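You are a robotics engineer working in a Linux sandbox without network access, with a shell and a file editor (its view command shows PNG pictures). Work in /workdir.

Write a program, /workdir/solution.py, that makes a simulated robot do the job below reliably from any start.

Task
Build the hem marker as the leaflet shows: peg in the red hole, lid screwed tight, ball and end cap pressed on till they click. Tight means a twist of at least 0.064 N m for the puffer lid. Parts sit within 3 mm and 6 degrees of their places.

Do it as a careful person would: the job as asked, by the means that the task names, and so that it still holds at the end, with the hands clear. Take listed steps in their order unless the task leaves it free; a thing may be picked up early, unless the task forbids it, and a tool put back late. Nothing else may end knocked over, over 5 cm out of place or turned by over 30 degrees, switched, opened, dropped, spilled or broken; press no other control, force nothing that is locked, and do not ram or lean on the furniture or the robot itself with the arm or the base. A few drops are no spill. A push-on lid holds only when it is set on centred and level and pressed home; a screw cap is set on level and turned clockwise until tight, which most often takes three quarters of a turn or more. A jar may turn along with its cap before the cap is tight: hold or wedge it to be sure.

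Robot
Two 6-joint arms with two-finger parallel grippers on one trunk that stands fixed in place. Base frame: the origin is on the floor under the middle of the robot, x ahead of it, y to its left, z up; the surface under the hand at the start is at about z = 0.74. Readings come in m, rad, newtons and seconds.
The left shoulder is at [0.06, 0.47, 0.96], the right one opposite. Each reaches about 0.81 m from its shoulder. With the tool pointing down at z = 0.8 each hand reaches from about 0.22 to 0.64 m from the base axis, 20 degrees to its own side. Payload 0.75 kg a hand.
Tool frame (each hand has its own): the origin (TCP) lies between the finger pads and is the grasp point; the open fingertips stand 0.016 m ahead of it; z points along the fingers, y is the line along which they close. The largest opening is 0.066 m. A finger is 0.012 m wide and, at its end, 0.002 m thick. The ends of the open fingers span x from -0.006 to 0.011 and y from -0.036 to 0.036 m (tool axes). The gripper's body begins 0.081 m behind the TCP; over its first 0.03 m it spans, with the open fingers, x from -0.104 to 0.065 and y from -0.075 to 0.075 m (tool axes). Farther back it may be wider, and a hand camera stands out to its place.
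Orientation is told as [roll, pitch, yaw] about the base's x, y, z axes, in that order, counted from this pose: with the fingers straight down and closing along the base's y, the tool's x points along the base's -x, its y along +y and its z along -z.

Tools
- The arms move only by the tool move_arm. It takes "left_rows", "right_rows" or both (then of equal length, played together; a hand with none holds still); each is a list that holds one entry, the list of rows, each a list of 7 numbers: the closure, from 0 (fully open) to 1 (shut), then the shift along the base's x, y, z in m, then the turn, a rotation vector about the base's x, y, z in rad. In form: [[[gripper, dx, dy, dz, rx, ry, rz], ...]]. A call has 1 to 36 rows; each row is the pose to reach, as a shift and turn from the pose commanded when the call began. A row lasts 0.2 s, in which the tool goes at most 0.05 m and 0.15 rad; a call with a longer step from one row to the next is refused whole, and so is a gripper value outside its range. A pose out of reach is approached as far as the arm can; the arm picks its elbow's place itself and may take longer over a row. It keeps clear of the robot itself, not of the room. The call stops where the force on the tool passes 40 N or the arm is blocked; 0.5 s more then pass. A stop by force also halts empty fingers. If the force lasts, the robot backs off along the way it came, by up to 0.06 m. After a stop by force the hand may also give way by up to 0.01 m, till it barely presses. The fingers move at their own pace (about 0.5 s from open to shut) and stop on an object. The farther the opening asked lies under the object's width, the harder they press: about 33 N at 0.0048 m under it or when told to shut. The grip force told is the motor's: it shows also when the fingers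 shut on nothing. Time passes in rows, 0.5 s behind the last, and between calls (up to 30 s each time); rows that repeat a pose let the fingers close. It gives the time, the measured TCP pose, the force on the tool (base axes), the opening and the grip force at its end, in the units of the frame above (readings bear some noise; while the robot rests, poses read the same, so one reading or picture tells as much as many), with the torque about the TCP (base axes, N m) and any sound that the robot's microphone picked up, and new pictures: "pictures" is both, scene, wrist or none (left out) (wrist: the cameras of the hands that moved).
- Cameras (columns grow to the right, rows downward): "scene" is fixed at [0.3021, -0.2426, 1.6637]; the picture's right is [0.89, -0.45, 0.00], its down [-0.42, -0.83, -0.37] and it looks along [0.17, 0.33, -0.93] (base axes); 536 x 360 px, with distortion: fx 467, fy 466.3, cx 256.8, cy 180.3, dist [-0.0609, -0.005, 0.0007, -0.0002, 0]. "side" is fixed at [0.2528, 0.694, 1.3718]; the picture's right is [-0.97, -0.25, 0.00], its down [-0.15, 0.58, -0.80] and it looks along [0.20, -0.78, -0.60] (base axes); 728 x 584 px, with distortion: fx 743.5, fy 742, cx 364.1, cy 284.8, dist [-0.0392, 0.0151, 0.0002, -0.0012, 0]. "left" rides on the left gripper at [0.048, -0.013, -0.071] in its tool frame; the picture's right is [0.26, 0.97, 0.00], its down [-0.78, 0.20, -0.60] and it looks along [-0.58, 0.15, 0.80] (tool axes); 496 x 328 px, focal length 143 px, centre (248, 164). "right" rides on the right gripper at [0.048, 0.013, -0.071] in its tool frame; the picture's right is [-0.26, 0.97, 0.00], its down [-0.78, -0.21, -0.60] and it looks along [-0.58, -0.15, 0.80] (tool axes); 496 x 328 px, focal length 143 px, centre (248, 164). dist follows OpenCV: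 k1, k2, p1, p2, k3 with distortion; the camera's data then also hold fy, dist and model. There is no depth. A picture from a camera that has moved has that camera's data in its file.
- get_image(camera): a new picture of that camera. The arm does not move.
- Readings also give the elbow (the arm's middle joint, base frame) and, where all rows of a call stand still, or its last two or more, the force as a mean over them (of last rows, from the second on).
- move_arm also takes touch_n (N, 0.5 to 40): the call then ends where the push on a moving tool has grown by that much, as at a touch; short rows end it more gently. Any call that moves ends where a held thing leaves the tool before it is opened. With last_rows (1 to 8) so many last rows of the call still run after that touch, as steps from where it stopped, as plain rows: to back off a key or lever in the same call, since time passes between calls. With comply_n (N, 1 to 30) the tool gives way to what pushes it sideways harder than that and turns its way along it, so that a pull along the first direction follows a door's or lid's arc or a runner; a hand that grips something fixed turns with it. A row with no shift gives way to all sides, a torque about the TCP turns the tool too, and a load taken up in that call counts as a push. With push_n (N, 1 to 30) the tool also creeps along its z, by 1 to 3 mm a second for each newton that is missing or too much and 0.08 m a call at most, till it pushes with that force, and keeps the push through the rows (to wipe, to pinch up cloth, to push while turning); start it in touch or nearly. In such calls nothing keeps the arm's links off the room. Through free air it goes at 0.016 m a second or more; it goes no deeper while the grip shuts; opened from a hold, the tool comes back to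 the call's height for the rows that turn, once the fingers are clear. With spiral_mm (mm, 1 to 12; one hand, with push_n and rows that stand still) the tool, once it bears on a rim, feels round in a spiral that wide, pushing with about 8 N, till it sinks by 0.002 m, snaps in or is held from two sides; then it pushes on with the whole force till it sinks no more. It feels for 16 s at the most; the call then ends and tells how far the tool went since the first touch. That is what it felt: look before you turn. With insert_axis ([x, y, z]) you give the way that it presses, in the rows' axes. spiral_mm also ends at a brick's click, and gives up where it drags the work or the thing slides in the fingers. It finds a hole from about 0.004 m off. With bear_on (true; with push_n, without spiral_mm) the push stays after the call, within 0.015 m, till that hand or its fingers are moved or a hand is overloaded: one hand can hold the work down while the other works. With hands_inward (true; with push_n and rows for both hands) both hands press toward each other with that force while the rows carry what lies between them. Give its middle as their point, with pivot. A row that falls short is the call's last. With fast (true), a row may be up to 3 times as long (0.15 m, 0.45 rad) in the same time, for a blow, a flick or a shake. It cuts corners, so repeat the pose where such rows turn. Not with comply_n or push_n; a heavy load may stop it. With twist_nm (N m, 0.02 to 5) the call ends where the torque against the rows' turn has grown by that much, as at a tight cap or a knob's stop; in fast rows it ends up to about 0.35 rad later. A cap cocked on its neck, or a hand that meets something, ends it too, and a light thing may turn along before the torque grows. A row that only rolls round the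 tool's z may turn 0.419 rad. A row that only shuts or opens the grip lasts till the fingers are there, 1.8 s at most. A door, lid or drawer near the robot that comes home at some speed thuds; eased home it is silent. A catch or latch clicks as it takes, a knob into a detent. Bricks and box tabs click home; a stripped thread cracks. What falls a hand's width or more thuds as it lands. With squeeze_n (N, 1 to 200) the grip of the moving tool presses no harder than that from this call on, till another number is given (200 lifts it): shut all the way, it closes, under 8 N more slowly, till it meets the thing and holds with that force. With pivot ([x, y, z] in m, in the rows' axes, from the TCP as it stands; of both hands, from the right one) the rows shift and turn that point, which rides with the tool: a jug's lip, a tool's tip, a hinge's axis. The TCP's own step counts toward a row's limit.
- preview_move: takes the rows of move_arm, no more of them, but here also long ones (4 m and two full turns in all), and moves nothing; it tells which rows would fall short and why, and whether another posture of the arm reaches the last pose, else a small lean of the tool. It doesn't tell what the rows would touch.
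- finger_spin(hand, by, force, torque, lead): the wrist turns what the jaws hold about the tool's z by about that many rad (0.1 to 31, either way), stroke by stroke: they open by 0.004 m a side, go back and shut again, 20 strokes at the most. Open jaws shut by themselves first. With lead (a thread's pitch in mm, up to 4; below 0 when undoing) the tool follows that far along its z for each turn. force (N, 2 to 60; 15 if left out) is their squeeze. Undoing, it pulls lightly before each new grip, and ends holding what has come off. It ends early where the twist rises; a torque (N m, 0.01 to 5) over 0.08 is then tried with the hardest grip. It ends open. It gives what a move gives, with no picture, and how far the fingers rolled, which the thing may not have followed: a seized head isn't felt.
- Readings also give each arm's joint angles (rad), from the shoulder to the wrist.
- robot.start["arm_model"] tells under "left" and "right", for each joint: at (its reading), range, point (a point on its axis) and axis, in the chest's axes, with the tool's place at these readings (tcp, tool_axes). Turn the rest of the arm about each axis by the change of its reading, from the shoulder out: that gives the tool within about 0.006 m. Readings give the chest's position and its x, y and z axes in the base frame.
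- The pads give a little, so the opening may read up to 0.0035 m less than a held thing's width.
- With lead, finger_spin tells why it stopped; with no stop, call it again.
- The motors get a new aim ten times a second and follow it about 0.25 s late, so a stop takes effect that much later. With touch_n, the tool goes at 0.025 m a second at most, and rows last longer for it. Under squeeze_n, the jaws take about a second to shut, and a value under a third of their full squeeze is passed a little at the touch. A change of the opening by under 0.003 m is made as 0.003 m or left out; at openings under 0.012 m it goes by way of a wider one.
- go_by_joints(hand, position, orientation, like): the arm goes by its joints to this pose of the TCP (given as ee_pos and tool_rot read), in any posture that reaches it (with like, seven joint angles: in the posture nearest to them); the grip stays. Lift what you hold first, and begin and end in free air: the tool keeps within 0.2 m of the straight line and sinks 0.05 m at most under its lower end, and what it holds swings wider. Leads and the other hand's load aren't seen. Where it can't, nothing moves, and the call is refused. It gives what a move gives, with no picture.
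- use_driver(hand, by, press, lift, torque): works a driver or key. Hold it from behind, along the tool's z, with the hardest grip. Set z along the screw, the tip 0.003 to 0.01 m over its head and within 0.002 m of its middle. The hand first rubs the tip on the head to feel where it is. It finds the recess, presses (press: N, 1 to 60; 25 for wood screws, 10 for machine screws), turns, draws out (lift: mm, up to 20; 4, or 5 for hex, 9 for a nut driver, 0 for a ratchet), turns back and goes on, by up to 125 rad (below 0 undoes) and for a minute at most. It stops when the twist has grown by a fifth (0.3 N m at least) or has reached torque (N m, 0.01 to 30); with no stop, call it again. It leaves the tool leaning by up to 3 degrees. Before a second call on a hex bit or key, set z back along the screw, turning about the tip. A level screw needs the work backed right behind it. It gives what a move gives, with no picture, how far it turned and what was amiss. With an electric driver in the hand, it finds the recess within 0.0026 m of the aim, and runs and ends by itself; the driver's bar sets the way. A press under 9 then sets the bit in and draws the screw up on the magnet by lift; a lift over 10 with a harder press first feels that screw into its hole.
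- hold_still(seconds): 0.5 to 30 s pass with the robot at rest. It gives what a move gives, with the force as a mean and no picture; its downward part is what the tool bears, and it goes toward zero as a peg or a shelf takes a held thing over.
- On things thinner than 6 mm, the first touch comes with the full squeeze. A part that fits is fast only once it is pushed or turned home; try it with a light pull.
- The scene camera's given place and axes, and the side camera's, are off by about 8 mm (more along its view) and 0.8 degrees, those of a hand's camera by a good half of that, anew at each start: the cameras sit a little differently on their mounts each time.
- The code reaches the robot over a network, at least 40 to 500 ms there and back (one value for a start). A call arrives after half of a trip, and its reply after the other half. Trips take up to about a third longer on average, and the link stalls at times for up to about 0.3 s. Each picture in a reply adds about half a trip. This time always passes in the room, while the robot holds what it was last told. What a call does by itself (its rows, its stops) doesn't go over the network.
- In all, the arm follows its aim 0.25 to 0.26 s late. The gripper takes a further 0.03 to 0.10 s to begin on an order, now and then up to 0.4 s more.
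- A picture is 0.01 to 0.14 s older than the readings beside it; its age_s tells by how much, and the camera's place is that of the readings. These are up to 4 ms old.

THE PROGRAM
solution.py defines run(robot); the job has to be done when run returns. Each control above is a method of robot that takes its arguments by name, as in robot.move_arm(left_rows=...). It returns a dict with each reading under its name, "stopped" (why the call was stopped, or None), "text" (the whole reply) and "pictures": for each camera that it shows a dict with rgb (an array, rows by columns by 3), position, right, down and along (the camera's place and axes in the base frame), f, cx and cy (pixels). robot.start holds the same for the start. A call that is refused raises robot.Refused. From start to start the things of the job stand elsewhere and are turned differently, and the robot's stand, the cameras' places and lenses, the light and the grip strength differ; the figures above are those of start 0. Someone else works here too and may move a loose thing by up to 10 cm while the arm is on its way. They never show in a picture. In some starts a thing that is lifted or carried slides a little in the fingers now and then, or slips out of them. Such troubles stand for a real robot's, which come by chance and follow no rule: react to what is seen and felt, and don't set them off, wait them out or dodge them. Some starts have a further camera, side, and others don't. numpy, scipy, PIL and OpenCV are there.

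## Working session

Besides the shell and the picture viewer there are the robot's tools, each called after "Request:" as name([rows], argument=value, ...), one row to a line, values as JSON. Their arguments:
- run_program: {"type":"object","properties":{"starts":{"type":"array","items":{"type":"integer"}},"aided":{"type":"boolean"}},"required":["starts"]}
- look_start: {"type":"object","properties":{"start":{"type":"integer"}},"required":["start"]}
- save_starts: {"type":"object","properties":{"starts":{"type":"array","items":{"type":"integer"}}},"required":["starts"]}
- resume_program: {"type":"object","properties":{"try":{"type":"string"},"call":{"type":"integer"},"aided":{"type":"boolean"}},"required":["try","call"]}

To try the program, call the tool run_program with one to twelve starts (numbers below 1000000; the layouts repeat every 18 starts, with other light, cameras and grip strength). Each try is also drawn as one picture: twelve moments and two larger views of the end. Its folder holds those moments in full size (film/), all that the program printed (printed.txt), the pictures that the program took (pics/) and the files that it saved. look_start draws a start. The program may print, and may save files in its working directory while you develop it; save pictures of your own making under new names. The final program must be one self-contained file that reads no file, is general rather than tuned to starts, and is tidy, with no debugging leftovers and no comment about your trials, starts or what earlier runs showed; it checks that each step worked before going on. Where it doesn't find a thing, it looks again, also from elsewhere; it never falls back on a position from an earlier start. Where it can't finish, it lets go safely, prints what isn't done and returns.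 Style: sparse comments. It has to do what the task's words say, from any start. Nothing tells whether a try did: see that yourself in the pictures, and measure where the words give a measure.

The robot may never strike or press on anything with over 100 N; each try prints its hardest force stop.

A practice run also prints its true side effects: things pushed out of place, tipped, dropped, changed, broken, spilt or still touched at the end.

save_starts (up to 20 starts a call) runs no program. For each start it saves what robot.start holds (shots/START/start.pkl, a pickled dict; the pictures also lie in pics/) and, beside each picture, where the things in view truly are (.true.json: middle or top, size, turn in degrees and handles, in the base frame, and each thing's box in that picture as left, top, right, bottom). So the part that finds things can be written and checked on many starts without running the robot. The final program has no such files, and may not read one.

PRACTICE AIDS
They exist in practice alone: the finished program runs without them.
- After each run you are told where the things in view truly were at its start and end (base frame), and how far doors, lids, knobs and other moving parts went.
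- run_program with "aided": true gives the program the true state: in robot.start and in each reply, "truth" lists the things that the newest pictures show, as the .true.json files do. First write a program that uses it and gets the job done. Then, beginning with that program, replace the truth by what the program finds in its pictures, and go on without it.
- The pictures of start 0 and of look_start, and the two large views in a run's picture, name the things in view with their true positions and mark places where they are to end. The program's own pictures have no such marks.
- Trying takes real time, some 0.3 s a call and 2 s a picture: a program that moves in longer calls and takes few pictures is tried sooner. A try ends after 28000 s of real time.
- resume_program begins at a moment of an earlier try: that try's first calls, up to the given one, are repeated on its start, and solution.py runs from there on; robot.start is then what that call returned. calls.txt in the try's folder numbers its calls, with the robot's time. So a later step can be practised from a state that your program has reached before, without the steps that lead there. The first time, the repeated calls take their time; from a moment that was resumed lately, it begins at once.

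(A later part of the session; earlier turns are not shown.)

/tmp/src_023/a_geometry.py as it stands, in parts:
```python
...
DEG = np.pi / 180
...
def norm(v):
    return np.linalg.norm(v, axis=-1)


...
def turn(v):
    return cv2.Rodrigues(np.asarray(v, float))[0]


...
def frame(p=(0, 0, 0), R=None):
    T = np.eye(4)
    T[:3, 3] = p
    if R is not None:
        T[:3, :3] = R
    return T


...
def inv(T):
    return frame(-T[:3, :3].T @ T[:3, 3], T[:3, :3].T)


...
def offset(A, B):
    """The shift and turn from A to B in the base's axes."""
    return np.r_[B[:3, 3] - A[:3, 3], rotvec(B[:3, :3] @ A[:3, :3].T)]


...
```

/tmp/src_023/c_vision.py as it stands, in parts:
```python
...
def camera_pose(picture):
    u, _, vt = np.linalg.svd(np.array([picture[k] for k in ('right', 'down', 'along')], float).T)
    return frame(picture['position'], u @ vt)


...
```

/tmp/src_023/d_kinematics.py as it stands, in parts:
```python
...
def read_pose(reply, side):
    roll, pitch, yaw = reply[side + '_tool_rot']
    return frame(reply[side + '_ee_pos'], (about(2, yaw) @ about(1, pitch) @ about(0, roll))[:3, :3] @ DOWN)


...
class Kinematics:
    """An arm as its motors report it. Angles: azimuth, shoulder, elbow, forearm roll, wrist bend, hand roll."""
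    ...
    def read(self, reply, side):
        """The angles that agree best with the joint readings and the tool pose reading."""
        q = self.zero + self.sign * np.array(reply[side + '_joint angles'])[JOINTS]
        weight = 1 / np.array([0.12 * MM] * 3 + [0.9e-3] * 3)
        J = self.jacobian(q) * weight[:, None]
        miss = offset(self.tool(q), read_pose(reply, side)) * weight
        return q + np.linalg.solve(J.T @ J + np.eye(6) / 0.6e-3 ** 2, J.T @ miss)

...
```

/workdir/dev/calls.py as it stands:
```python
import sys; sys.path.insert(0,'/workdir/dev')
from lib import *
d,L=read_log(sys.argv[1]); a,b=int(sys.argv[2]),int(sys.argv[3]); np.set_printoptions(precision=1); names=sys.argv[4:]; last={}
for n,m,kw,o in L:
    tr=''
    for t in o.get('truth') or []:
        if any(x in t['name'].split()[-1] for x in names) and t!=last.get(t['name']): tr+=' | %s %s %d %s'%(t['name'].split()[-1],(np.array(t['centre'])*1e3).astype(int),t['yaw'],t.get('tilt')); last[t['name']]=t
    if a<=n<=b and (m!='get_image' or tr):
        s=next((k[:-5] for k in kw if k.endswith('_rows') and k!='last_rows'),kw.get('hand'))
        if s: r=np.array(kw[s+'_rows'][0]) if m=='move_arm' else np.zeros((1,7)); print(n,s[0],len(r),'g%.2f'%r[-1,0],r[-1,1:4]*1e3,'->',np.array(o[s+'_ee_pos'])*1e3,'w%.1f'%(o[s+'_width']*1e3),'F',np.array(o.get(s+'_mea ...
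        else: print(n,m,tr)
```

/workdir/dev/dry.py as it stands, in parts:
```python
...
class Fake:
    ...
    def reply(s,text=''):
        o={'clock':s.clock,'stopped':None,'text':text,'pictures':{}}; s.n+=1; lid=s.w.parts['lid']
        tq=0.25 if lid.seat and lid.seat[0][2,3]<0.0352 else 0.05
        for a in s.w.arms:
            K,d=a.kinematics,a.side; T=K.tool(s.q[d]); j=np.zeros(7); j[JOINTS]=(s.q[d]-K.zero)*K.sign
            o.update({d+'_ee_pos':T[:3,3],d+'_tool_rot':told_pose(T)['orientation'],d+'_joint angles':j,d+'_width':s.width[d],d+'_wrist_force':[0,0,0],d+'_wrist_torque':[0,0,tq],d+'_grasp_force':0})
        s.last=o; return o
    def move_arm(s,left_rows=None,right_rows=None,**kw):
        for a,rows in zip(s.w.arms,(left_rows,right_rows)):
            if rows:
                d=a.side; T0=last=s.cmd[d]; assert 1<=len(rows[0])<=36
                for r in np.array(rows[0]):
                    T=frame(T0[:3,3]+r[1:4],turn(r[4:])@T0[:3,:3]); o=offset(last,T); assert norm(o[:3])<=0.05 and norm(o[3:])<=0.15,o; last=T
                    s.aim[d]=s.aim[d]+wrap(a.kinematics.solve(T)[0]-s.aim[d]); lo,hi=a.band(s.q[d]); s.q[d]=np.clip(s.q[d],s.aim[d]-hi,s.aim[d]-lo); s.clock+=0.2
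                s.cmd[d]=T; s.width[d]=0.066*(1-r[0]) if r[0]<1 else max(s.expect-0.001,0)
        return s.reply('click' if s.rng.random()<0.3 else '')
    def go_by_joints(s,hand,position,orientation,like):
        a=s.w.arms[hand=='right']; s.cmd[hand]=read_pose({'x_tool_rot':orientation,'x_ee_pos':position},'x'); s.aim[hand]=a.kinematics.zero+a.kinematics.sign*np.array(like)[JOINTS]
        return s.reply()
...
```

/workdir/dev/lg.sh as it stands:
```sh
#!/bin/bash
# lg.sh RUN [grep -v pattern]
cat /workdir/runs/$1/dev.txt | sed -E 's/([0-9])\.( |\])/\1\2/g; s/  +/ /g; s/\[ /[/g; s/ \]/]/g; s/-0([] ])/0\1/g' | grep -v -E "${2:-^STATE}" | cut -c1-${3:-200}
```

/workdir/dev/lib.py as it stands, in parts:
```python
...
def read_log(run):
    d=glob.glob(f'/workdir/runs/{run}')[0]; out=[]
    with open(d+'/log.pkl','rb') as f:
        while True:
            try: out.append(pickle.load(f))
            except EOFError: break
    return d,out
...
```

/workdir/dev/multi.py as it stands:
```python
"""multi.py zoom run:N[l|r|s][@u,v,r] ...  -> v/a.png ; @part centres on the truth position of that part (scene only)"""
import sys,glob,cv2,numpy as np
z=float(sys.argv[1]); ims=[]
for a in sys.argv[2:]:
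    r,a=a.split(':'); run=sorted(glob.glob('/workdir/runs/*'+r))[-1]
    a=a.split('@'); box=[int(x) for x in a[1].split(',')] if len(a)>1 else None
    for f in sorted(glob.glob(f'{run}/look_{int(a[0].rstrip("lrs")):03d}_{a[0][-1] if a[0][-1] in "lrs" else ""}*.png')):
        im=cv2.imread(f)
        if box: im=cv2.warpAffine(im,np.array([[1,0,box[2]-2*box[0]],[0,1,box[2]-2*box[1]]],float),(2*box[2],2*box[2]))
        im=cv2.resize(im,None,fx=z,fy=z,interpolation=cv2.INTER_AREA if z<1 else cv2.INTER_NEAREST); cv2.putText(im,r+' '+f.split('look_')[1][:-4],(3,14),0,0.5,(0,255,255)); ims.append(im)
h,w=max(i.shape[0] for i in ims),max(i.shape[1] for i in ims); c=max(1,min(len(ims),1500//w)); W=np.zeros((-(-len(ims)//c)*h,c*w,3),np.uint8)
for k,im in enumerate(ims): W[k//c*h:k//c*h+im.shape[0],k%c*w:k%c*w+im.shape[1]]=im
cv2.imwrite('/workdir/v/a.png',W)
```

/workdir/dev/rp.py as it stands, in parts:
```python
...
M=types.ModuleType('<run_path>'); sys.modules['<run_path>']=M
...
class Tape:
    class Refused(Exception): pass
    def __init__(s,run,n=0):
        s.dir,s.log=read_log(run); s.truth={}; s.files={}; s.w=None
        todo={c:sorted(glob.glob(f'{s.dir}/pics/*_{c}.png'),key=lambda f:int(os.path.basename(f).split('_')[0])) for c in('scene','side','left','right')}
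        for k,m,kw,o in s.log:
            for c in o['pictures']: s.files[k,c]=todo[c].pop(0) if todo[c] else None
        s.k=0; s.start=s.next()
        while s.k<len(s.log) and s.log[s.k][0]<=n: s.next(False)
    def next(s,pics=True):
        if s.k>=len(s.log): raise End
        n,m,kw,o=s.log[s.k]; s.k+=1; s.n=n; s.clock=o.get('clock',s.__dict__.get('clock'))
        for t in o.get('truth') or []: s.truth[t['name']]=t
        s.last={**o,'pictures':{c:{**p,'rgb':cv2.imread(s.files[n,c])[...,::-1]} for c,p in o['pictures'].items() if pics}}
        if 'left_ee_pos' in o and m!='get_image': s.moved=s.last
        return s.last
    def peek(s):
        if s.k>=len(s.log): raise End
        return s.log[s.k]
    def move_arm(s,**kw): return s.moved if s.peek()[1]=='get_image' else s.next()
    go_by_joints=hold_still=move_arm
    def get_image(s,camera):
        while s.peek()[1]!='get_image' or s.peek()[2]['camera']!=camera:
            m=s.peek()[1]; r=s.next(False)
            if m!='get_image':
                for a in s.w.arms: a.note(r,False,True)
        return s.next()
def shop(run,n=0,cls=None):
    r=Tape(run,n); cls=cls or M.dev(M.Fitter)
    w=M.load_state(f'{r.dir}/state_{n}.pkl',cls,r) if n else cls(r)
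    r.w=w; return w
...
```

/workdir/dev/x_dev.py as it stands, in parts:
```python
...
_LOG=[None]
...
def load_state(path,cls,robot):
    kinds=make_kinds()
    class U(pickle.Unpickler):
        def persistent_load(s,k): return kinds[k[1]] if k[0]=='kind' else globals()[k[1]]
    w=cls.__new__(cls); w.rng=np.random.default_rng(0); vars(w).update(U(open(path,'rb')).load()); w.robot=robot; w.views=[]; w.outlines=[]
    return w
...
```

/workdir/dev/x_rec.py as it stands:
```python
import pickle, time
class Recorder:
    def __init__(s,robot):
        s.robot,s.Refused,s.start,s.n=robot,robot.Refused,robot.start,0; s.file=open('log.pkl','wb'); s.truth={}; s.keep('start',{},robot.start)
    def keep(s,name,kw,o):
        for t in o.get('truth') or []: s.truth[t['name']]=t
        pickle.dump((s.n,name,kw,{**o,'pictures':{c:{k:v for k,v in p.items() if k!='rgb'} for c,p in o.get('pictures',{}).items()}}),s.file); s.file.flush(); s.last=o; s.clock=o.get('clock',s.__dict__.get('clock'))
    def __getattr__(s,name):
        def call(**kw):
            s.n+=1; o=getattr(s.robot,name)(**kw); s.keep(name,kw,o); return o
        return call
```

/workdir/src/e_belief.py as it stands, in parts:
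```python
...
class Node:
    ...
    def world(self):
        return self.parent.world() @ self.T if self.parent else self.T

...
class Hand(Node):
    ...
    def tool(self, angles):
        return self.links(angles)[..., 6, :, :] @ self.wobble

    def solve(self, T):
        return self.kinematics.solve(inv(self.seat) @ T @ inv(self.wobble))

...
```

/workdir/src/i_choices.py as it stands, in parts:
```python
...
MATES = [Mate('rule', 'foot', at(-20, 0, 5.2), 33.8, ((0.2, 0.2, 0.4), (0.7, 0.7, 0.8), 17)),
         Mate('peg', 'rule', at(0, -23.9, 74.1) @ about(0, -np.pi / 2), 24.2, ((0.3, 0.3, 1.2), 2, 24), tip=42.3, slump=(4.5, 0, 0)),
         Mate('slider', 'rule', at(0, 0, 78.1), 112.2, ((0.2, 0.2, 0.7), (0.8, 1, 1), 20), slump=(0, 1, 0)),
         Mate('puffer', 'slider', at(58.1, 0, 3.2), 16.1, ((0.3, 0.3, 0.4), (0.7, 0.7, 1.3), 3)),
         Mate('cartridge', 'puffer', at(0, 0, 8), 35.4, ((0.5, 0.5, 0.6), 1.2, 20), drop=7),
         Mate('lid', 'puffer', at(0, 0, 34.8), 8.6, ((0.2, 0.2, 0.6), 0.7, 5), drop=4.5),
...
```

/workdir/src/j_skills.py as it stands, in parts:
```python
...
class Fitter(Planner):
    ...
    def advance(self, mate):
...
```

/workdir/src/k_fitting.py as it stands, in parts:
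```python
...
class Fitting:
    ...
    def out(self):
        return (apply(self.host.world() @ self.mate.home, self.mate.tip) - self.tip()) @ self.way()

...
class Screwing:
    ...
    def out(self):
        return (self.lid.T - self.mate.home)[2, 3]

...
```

```bash
cd /workdir; python3 dev/multi.py 0.75 start40:364l start40:354l start40:257l start40:137l; cd dev; cat > q3.py <<'EOF'
from rp import *
import re
run=sys.argv[1]
for f in sorted(glob.glob(f'/workdir/runs/{run}/state_*.pkl'),key=lambda f:int(re.findall(r'\d+',f)[-1]))[::int(sys.argv[2])]:
    n=int(re.findall(r'\d+',f)[-1]); w=M.load_state(f,M.Fitter,None)
    for a in w.arms[:1] if len(sys.argv)<4 else w.arms[1:]:
        m0=inv(read_pose(w0 if 'w0' in dir() else (w0:=Tape(run).start),a.side))@camera_pose(w0['pictures'][a.side])
        print(n,a.side,'mount',offset(m0,a.camera.T)*np.r_[[1e3]*3,[1/DEG]*3],'fault',(a.hand.fault[:18]*1e3).round())
EOF
python3 q3.py 024_start40 4 | sed 's/  */ /g'
```

```text
26 left mount [ 5.2 -1.1 -0.6 0.4 0.6 -0. ] fault [ 17. 1. -3. -40. -2. -24. 0. 0. -0. -2. -0. -0. 2. 0. 0. -0. 0. 4.]
113 left mount [ 5.3 -1.2 -0.5 0.3 0.5 -0. ] fault [ 14. -3. 6. -39. -8. -27. 0. 0. -0. -4. -3. -0. 4. -0. 1. -1. 0. 3.]
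186 left mount [ 5.4 -1.3 -0.3 0.3 0.5 -0. ] fault [ 20. 1. 5. -40. -8. -28. 0. 0. 0. -2. -3. 0. 2. -3. 1. -2. -2. 3.]
287 left mount [ 5.4 -1.3 -0.3 0.3 0.5 -0. ] fault [ 24. -2. 7. -40. -8. -28. 0. 0. -0. -2. -3. 2. 1. -5. 0. -1. -1. 3.]
328 left mount [ 5.4 -1.3 -0.4 0.3 0.5 -0. ] fault [ 26. -0. 5. -40. -8. -28. 0. 0. -0. -3. -4. -0. 1. -5. 1. -1. -2. 2.]
368 left mount [ 5.4 -1.3 -0.4 0.3 0.5 -0. ] fault [ 26. -0. 6. -40. -8. -28. 0. 0. -0. -2. -3. -1. 0. -6. 0. -1. -2. 2.]
```

View /workdir/v/a.png

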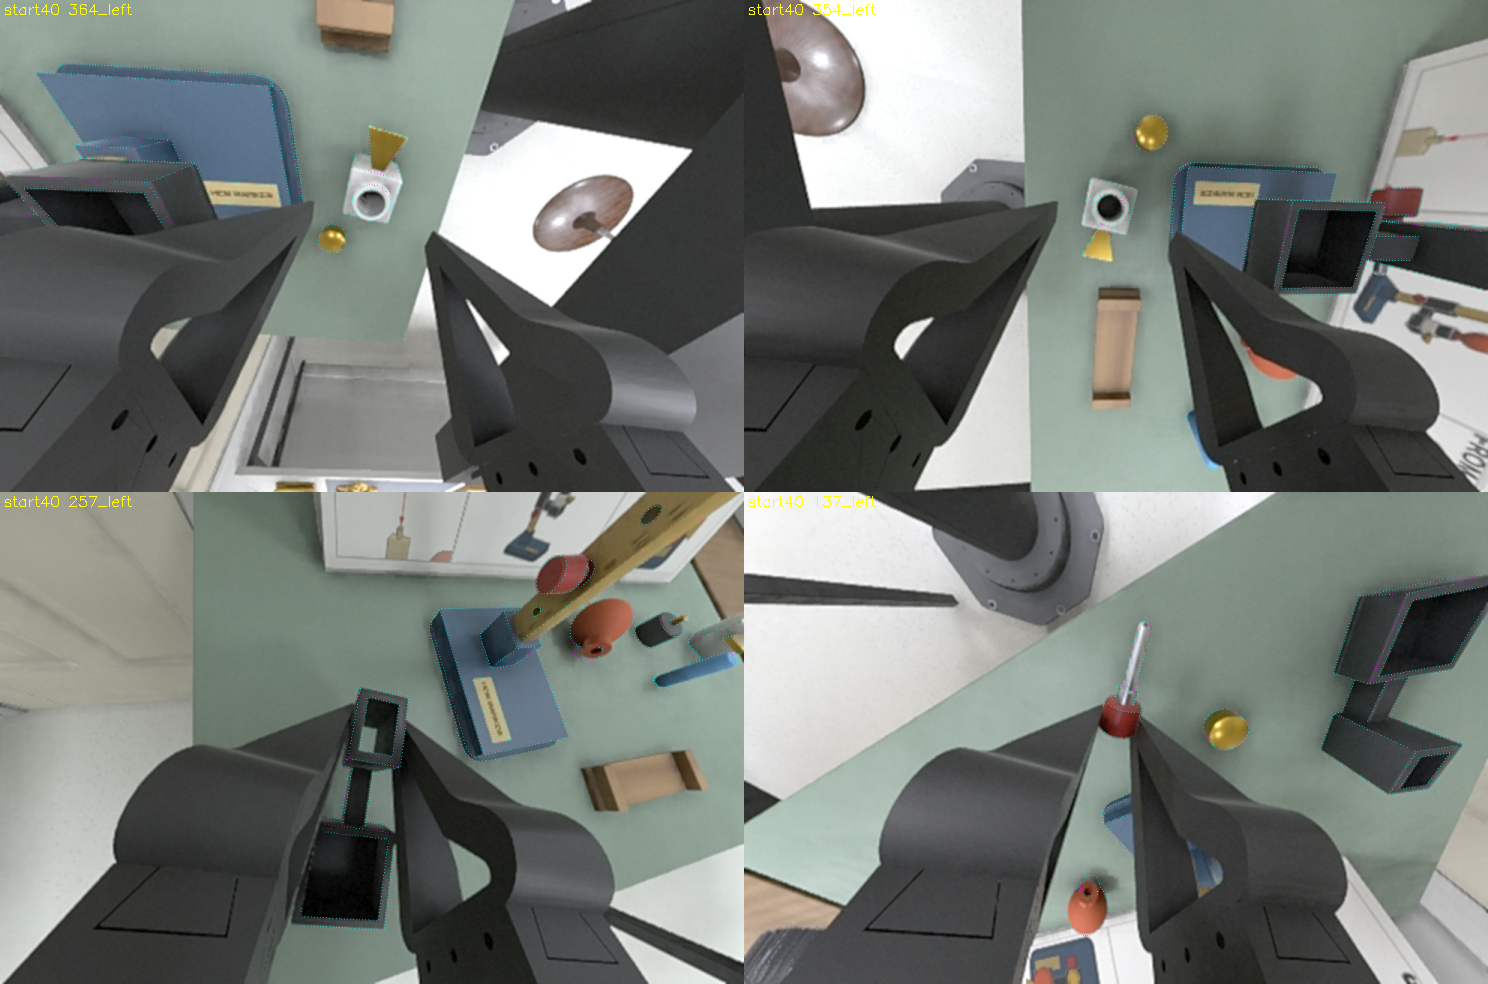

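```bash
cd /workdir/dev; cat > q4.py <<'EOF'
from rp import *
w=shop('024_start40',358); M._LOG[0]=open('/dev/null','w')
g0=w.glide
def glide(arm,T,*a,**k):
    print(w.robot.n,'glide from',arm.hand.T[:3,3]*1e3,'to',T[:3,3]*1e3,'reading',arm.kinematics.tool(arm.hand.q)[:3,3]*1e3,'puf',w.parts['puffer'].world()[:3,3]*1e3,'wob',arm.hand.fault[18:]*1e3); r=g0(arm,T,*a,**k); print('  now',arm.hand.T[:3,3]*1e3); return r
w.glide=glide
t0=w.take
def take(arm,part,T,g): print(g.point,g.width,g.T[:3,3],g.cost); t0(arm,part,T,g)
w.take=take
try: w.advance(MATES[3])
except Exception as e: print(e)
EOF
python3 q4.py; grep -n "def calibrate" -A18 ../src/h_workshop.py | head -5; cd ..; dev/lg.sh 024_start40 STATE | head -12
```

```text
[0. 0. 0.] 0.0296 [0. 0. 0.] 0.2
362 glide from [356.5 115.3 855.2] to [351.9  99.3 795.2] reading [351.2 116.9 855.2] puf [354.  114.1 740. ] wob [-0.1 -0.1  0.   0.1 -0.  -0.5]
no straight way for the left arm
219:    def calibrate(self, arm):
220-        """Finds how the hand's camera sits from how it shows the fingers."""
221-        views = []
222-        for width in (20 * MM, 42 * MM, FULL_WIDTH):
223-            self.grip(arm, width, 4)
1 anchor [-87.4 291 24.5] None
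2 anchor [9.1 -388.1 -35] None
11 look l foo 0.96/261 rul 0.75/232 peg 0.92/30 sli 0.93/202 cap 0.85/21
13 look l foo 0.90/289 rul 0.56/15 peg 0.89/48 sli 0.93/284 puf 0.87/51 car 0.92/18 lid 0.94/25 bal 0.83/33 cap 0.86/25
22 look r rul 0.86/235 sli 0.95/91 puf 0.84/97 car 0.94/20 lid 0.98/37 cap 1.00/26
24 look r foo 0.89/158 peg 0.86/18 sli 0.84/85 puf 0.88/135 car 0.97/23 lid 0.92/41 bal 0.83/33
26 look s foo 0.96/310 rul 0.99/173 peg 0.97/27 sli 0.78/156 puf 0.78/99 lid 0.98/38 bal 0.97/38 cap 0.88/17
27 look s foo 0.96/310 rul 0.99/167 peg 0.97/27 sli 0.79/156 puf 0.76/99 lid 0.98/38 bal 0.97/38 cap 0.88/17
27 DRAG left 484,117,10 -> 488,130,-56
29 look l foo 0.93/595 rul 0.98/186 sli 0.91/197
31 look l foo 0.92/633 rul 1.00/130 sli 0.91/225
39 look l foo 0.94/588 peg 0.84/51 sli 0.93/372 bal 1.00/44 cap 0.89/51
```

```bash
cd /workdir/dev; cat > drift.py <<'EOF'
"""drift.py RUN... : integrates the rows and prints where the reading differs from the commanded pose"""
from rp import *
import re,collections
for run in sys.argv[1:]:
    d,L=read_log(run); cmd={}; out=[]; texts=collections.Counter(); last={}
    for n,m,kw,o in L:
        if m=='go_by_joints': cmd[kw['hand']]=read_pose({'x_tool_rot':kw['orientation'],'x_ee_pos':kw['position']},'x')
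        if m=='move_arm':
            s='left' if 'left_rows' in kw else 'right'; r=np.array(kw[s+'_rows'][0][-1]); T=cmd[s]; cmd[s]=frame(T[:3,3]+r[1:4],turn(r[4:])@T[:3,:3])
            if o['stopped']: cmd[s]=read_pose(o,s)
            e=offset(cmd[s],read_pose(o,s))*np.r_[[1e3]*3,[1/DEG]*3]
            if len(sys.argv)==2 and (n%12==0 or norm(e[:3]-last.get(s,e[:3]))>14): out.append('%d%s[%d %d %d|%.0f]'%(n,s[0],*e[:3],norm(e[3:])))
            last[s]=e[:3]
        for l in o.get('text','').split('\n'):
            if not re.match(r'(left|right|clock|chest|picture)',l): texts[re.sub(r'-?[\d.]+','#',l)[:150]]+=1
    print(run,*out); print(*texts.items(),sep='\n')
EOF
python3 drift.py 024_start40 | cut -c1-2500
```

```text
024_start40 12l[-3 -1 -5|1] 36l[-5 4 -14|2] 40l[-6 1 -9|2] 46l[-2 8 -19|3] 48l[-5 4 -14|2] 54l[-3 0 -5|1] 58l[5 16 -9|3] 60l[13 22 -9|3] 62l[-5 4 -15|2] 66l[0 -2 -8|1] 75l[-3 10 -29|3] 77l[-4 -3 -7|1] 84l[-6 -1 -9|2] 96l[-4 0 -13|2] 101l[0 -2 -3|1] 108l[-5 4 -8|2] 119l[6 8 -23|2] 132l[7 5 -11|1] 136l[0 8 -25|2] 138l[2 0 -12|1] 156l[8 6 -14|1] 166l[1 10 -30|3] 180l[3 10 -25|3] 185l[-2 8 -26|3] 187l[7 0 -10|1] 197l[3 0 -11|0] 204l[5 8 -15|1] 216l[3 7 -16|1] 228l[2 2 -23|2] 240l[7 7 -23|2] 252l[1 3 -12|1] 264l[2 0 -14|1] 288r[1 2 -12|2] 290l[4 2 -10|1] 300l[1 1 -22|2] 309r[-9 -4 -23|3] 313r[0 -3 -1|0] 315r[-5 -8 -18|3] 317r[0 1 -5|1] 321l[10 6 17|1] 328l[10 6 -3|3] 329l[9 -1 14|2] 349r[0 1 -2|1] 358l[7 8 5|3] 359l[8 0 22|1] 368l[2 5 6|2] 369l[9 0 22|1] 378l[7 9 4|2] 379l[8 0 21|1]
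('taken', 150)
```

```bash
cd /workdir; python3 dev/calls.py 024_start40 298 330 | grep ' l ' | cut -c1-200; cd dev; python3 - <<'EOF'
from rp import *
d,L=read_log('024_start40'); w=Tape('024_start40'); K=Kinematics(w.start,'left')
for n,m,kw,o in L:
    if n in(301,320,321) and m=='move_arm': print(n,o['text'][:700],'\n',[k for k in o if not k.startswith(('left','right'))]); 
    if n in (300,301,320,321,323,325) and m=='move_arm': q=K.read(o,'left'); print(n,np.round(q,2).tolist(),K.solve(K.tool(q))[1])
print(K.limits.round(2).tolist())
EOF
```

```text
298 l 7 g1.00 [ 2.1 23.1 -3.6] -> [475.4 152.9 823.8] w0.0 F [ 3. -2. -3.]  
300 l 6 g1.00 [-0.9 16.1 -2.6] -> [474.2 168.8 821.1] w0.0 F [ 3. -2. -4.]  
301 l 35 g1.00 [-198.5  323.9  206.3] -> [ 279.7  492.2 1036.8] w0.0 F [ 2. -1. -0.]  
320 l 30 g0.16 [ 195.8 -328.8  -29.1] -> [ 473.8  170.2 1001.4] w55.7 F [-4.  4. -2.]  
321 l 28 g0.16 [-156.5 -294.2 -194. ] -> [ 323.8 -124.9  844.2] w55.7 F [ 0. -1.  2.]  
323 l 9 g0.16 [ 29.   -8.4 -13.3] -> [ 343.8 -133.8  825. ] w55.7 F [-2.  8.  1.]  
325 l 14 g0.34 [ 12.6  -5.7 -12.2] -> [ 357.4 -140.   811.9] w43.7 F [-2.  8.  2.]  
326 l 4 g1.00 [0. 0. 0.] -> [ 358.9 -139.5  812.4] w0.0 F [-3.  9.  2.]  
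327 l 4 g0.34 [0. 0. 0.] -> [ 359.5 -140.   811. ] w43.7 F [-3.  9.  2.]  
328 l 10 g0.34 [-34.2  10.   77.9] -> [ 331.6 -128.9  876.1] w43.7 F [ 2. -7. -2.]  
329 l 34 g0.34 [126.4 477.5 177.4] -> [ 456.8  340.  1071.3] w43.7 F [ 4. -3.  2.]  
330 l 22 g0.34 [-175.3  149.   -11.2] -> [ 280.8  491.5 1067.7] w43.7 F [ 3. -0.  2.]  
300 [-0.44, -0.67, 1.92, -2.55, 1.07, 1.0] 0.34770138911536874
301 clock: 866.6
left_ee_pos: [0.2797, 0.4922, 1.0368]
left_tool_rot: [0.025, -0.001, -0.065]
left_wrist_force: [2.2, -0.9, -0.3]
left_wrist_torque: [-0.05, -0.03, -0.04]
left_width: 0.0
left_grasp_force: 20.8
left_joint angles: [-0.079, -0.459, 0.0, 2.093, -0.024, 1.503, -0.141]
left_elbow: [-0.019, 0.4639, 1.255]
right_ee_pos: [0.2661, -0.4867, 1.0363]
right_tool_rot: [-0.024, 0.0, 0.014]
right_wrist_force: [1.2, 0.7, 0.6]
right_wrist_torque: [0.05, -0.04, -0.02]
right_width: 0.0661
right_grasp_force: 0.0
right_joint angles: [-0.058, -0.506, 0.0, 2.128, -0.024, 1.518, -0.072]
right_elbow: [-0.033, -0.4651, 1.251]
left joints allow a turn about the tool's z of: [2.793, -3.142]
chest position: [ 
 ['stopped', 'text', 'clock', 'chest position', 'chest axes', 'truth', 'pictures']
301 [0.08, -1.83, 1.9, 0.02, 1.5, 0.14] 0.35313213884288713
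320 clock: 914.4
left_ee_pos: [0.4738, 0.1702, 1.0014]
left_tool_rot: [0.398, 0.433, -2.126]
left_wrist_force: [-4.2, 4.1, -1.5]
left_wrist_torque: [-0.09, 0.03, 0.06]
left_width: 0.0557
left_grasp_force: 0.0
left_joint angles: [0.813, 0.326, 0.0, 1.435, -0.552, 1.127, -1.225]
left_elbow: [0.165, 0.359, 1.2251]
right_ee_pos: [0.2656, -0.487, 1.039]
right_tool_rot: [-0.028, -0.004, -0.002]
right_wrist_force: [1.9, -0.8, 0.7]
right_wrist_torque: [0.03, -0.03, 0.06]
right_width: 0.044
right_grasp_force: 0.0
right_joint angles: [-0.056, -0.51, 0.0, 2.121, -0.028, 1.525, -0.054]
right_elbow: [-0.0341, -0.465, 1.2511]
left joints allow a turn about the tool's z of: [1.745, -4.189]
chest position: [-0. 
 ['stopped', 'text', 'clock', 'chest position', 'chest axes', 'truth', 'pictures']
320 [-0.81, -1.05, 1.24, 0.55, 1.13, 1.22] 0.49318583555461076
321 clock: 920.2
left_ee_pos: [0.3238, -0.1249, 0.8442]
left_tool_rot: [-0.049, 0.866, 2.672]
left_wrist_force: [0.5, -1.1, 1.6]
left_wrist_torque: [0.04, 0.01, 0.02]
left_width: 0.0557
left_grasp_force: 0.0
left_joint angles: [1.344, 0.92, 0.0, 1.068, -0.983, 0.831, -1.67]
left_elbow: [0.1217, 0.202, 1.0949]
left hand out of reach, approached as far as the arm can: row 25 (row 25: the arm would meet the robot's body; short by 0.004 m and 0.0 rad)
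right_ee_pos: [0.2653, -0.4869, 1.0388]
right_tool_rot: [-0.028, -0.004, -0.002]
right_wrist_force: [1.0, -0.1, 0.1]
right_wrist_torque: [0.01, -0.03, 0.05]
right_width: 0.044
right_grasp_force: 0.0
right_joint angles: [-0.056, -0.51, 0.0, 2.122, -0.02 
 ['stopped', 'text', 'clock', 'chest position', 'chest axes', 'truth', 'pictures']
321 [-1.34, -0.46, 0.87, 0.98, 0.83, 1.67] 0.5491701142825347
323 [-1.31, -0.36, 0.76, 0.96, 0.82, 1.73] 0.5629669721779926
325 [-1.29, -0.3, 0.68, 0.95, 0.81, 1.76] 0.5713568239651996
[[-3.05, -3.19, -0.16, -3.05, -1.83, -3.06], [3.05, -0.15, 2.91, 3.05, 2.2, 3.05]]
```

```bash
cd /workdir && ls && wc -l src/*.py
```

```text
dev
old
pics
runs
shots
solution.py
src
start0
v
   238 src/a_geometry.py
   167 src/b_shapes.py
   245 src/c_vision.py
    90 src/d_kinematics.py
   229 src/e_belief.py
   113 src/f_arm.py
   122 src/g_planning.py
   361 src/h_workshop.py
   247 src/i_choices.py
   233 src/j_skills.py
   213 src/k_fitting.py
  2258 total
```

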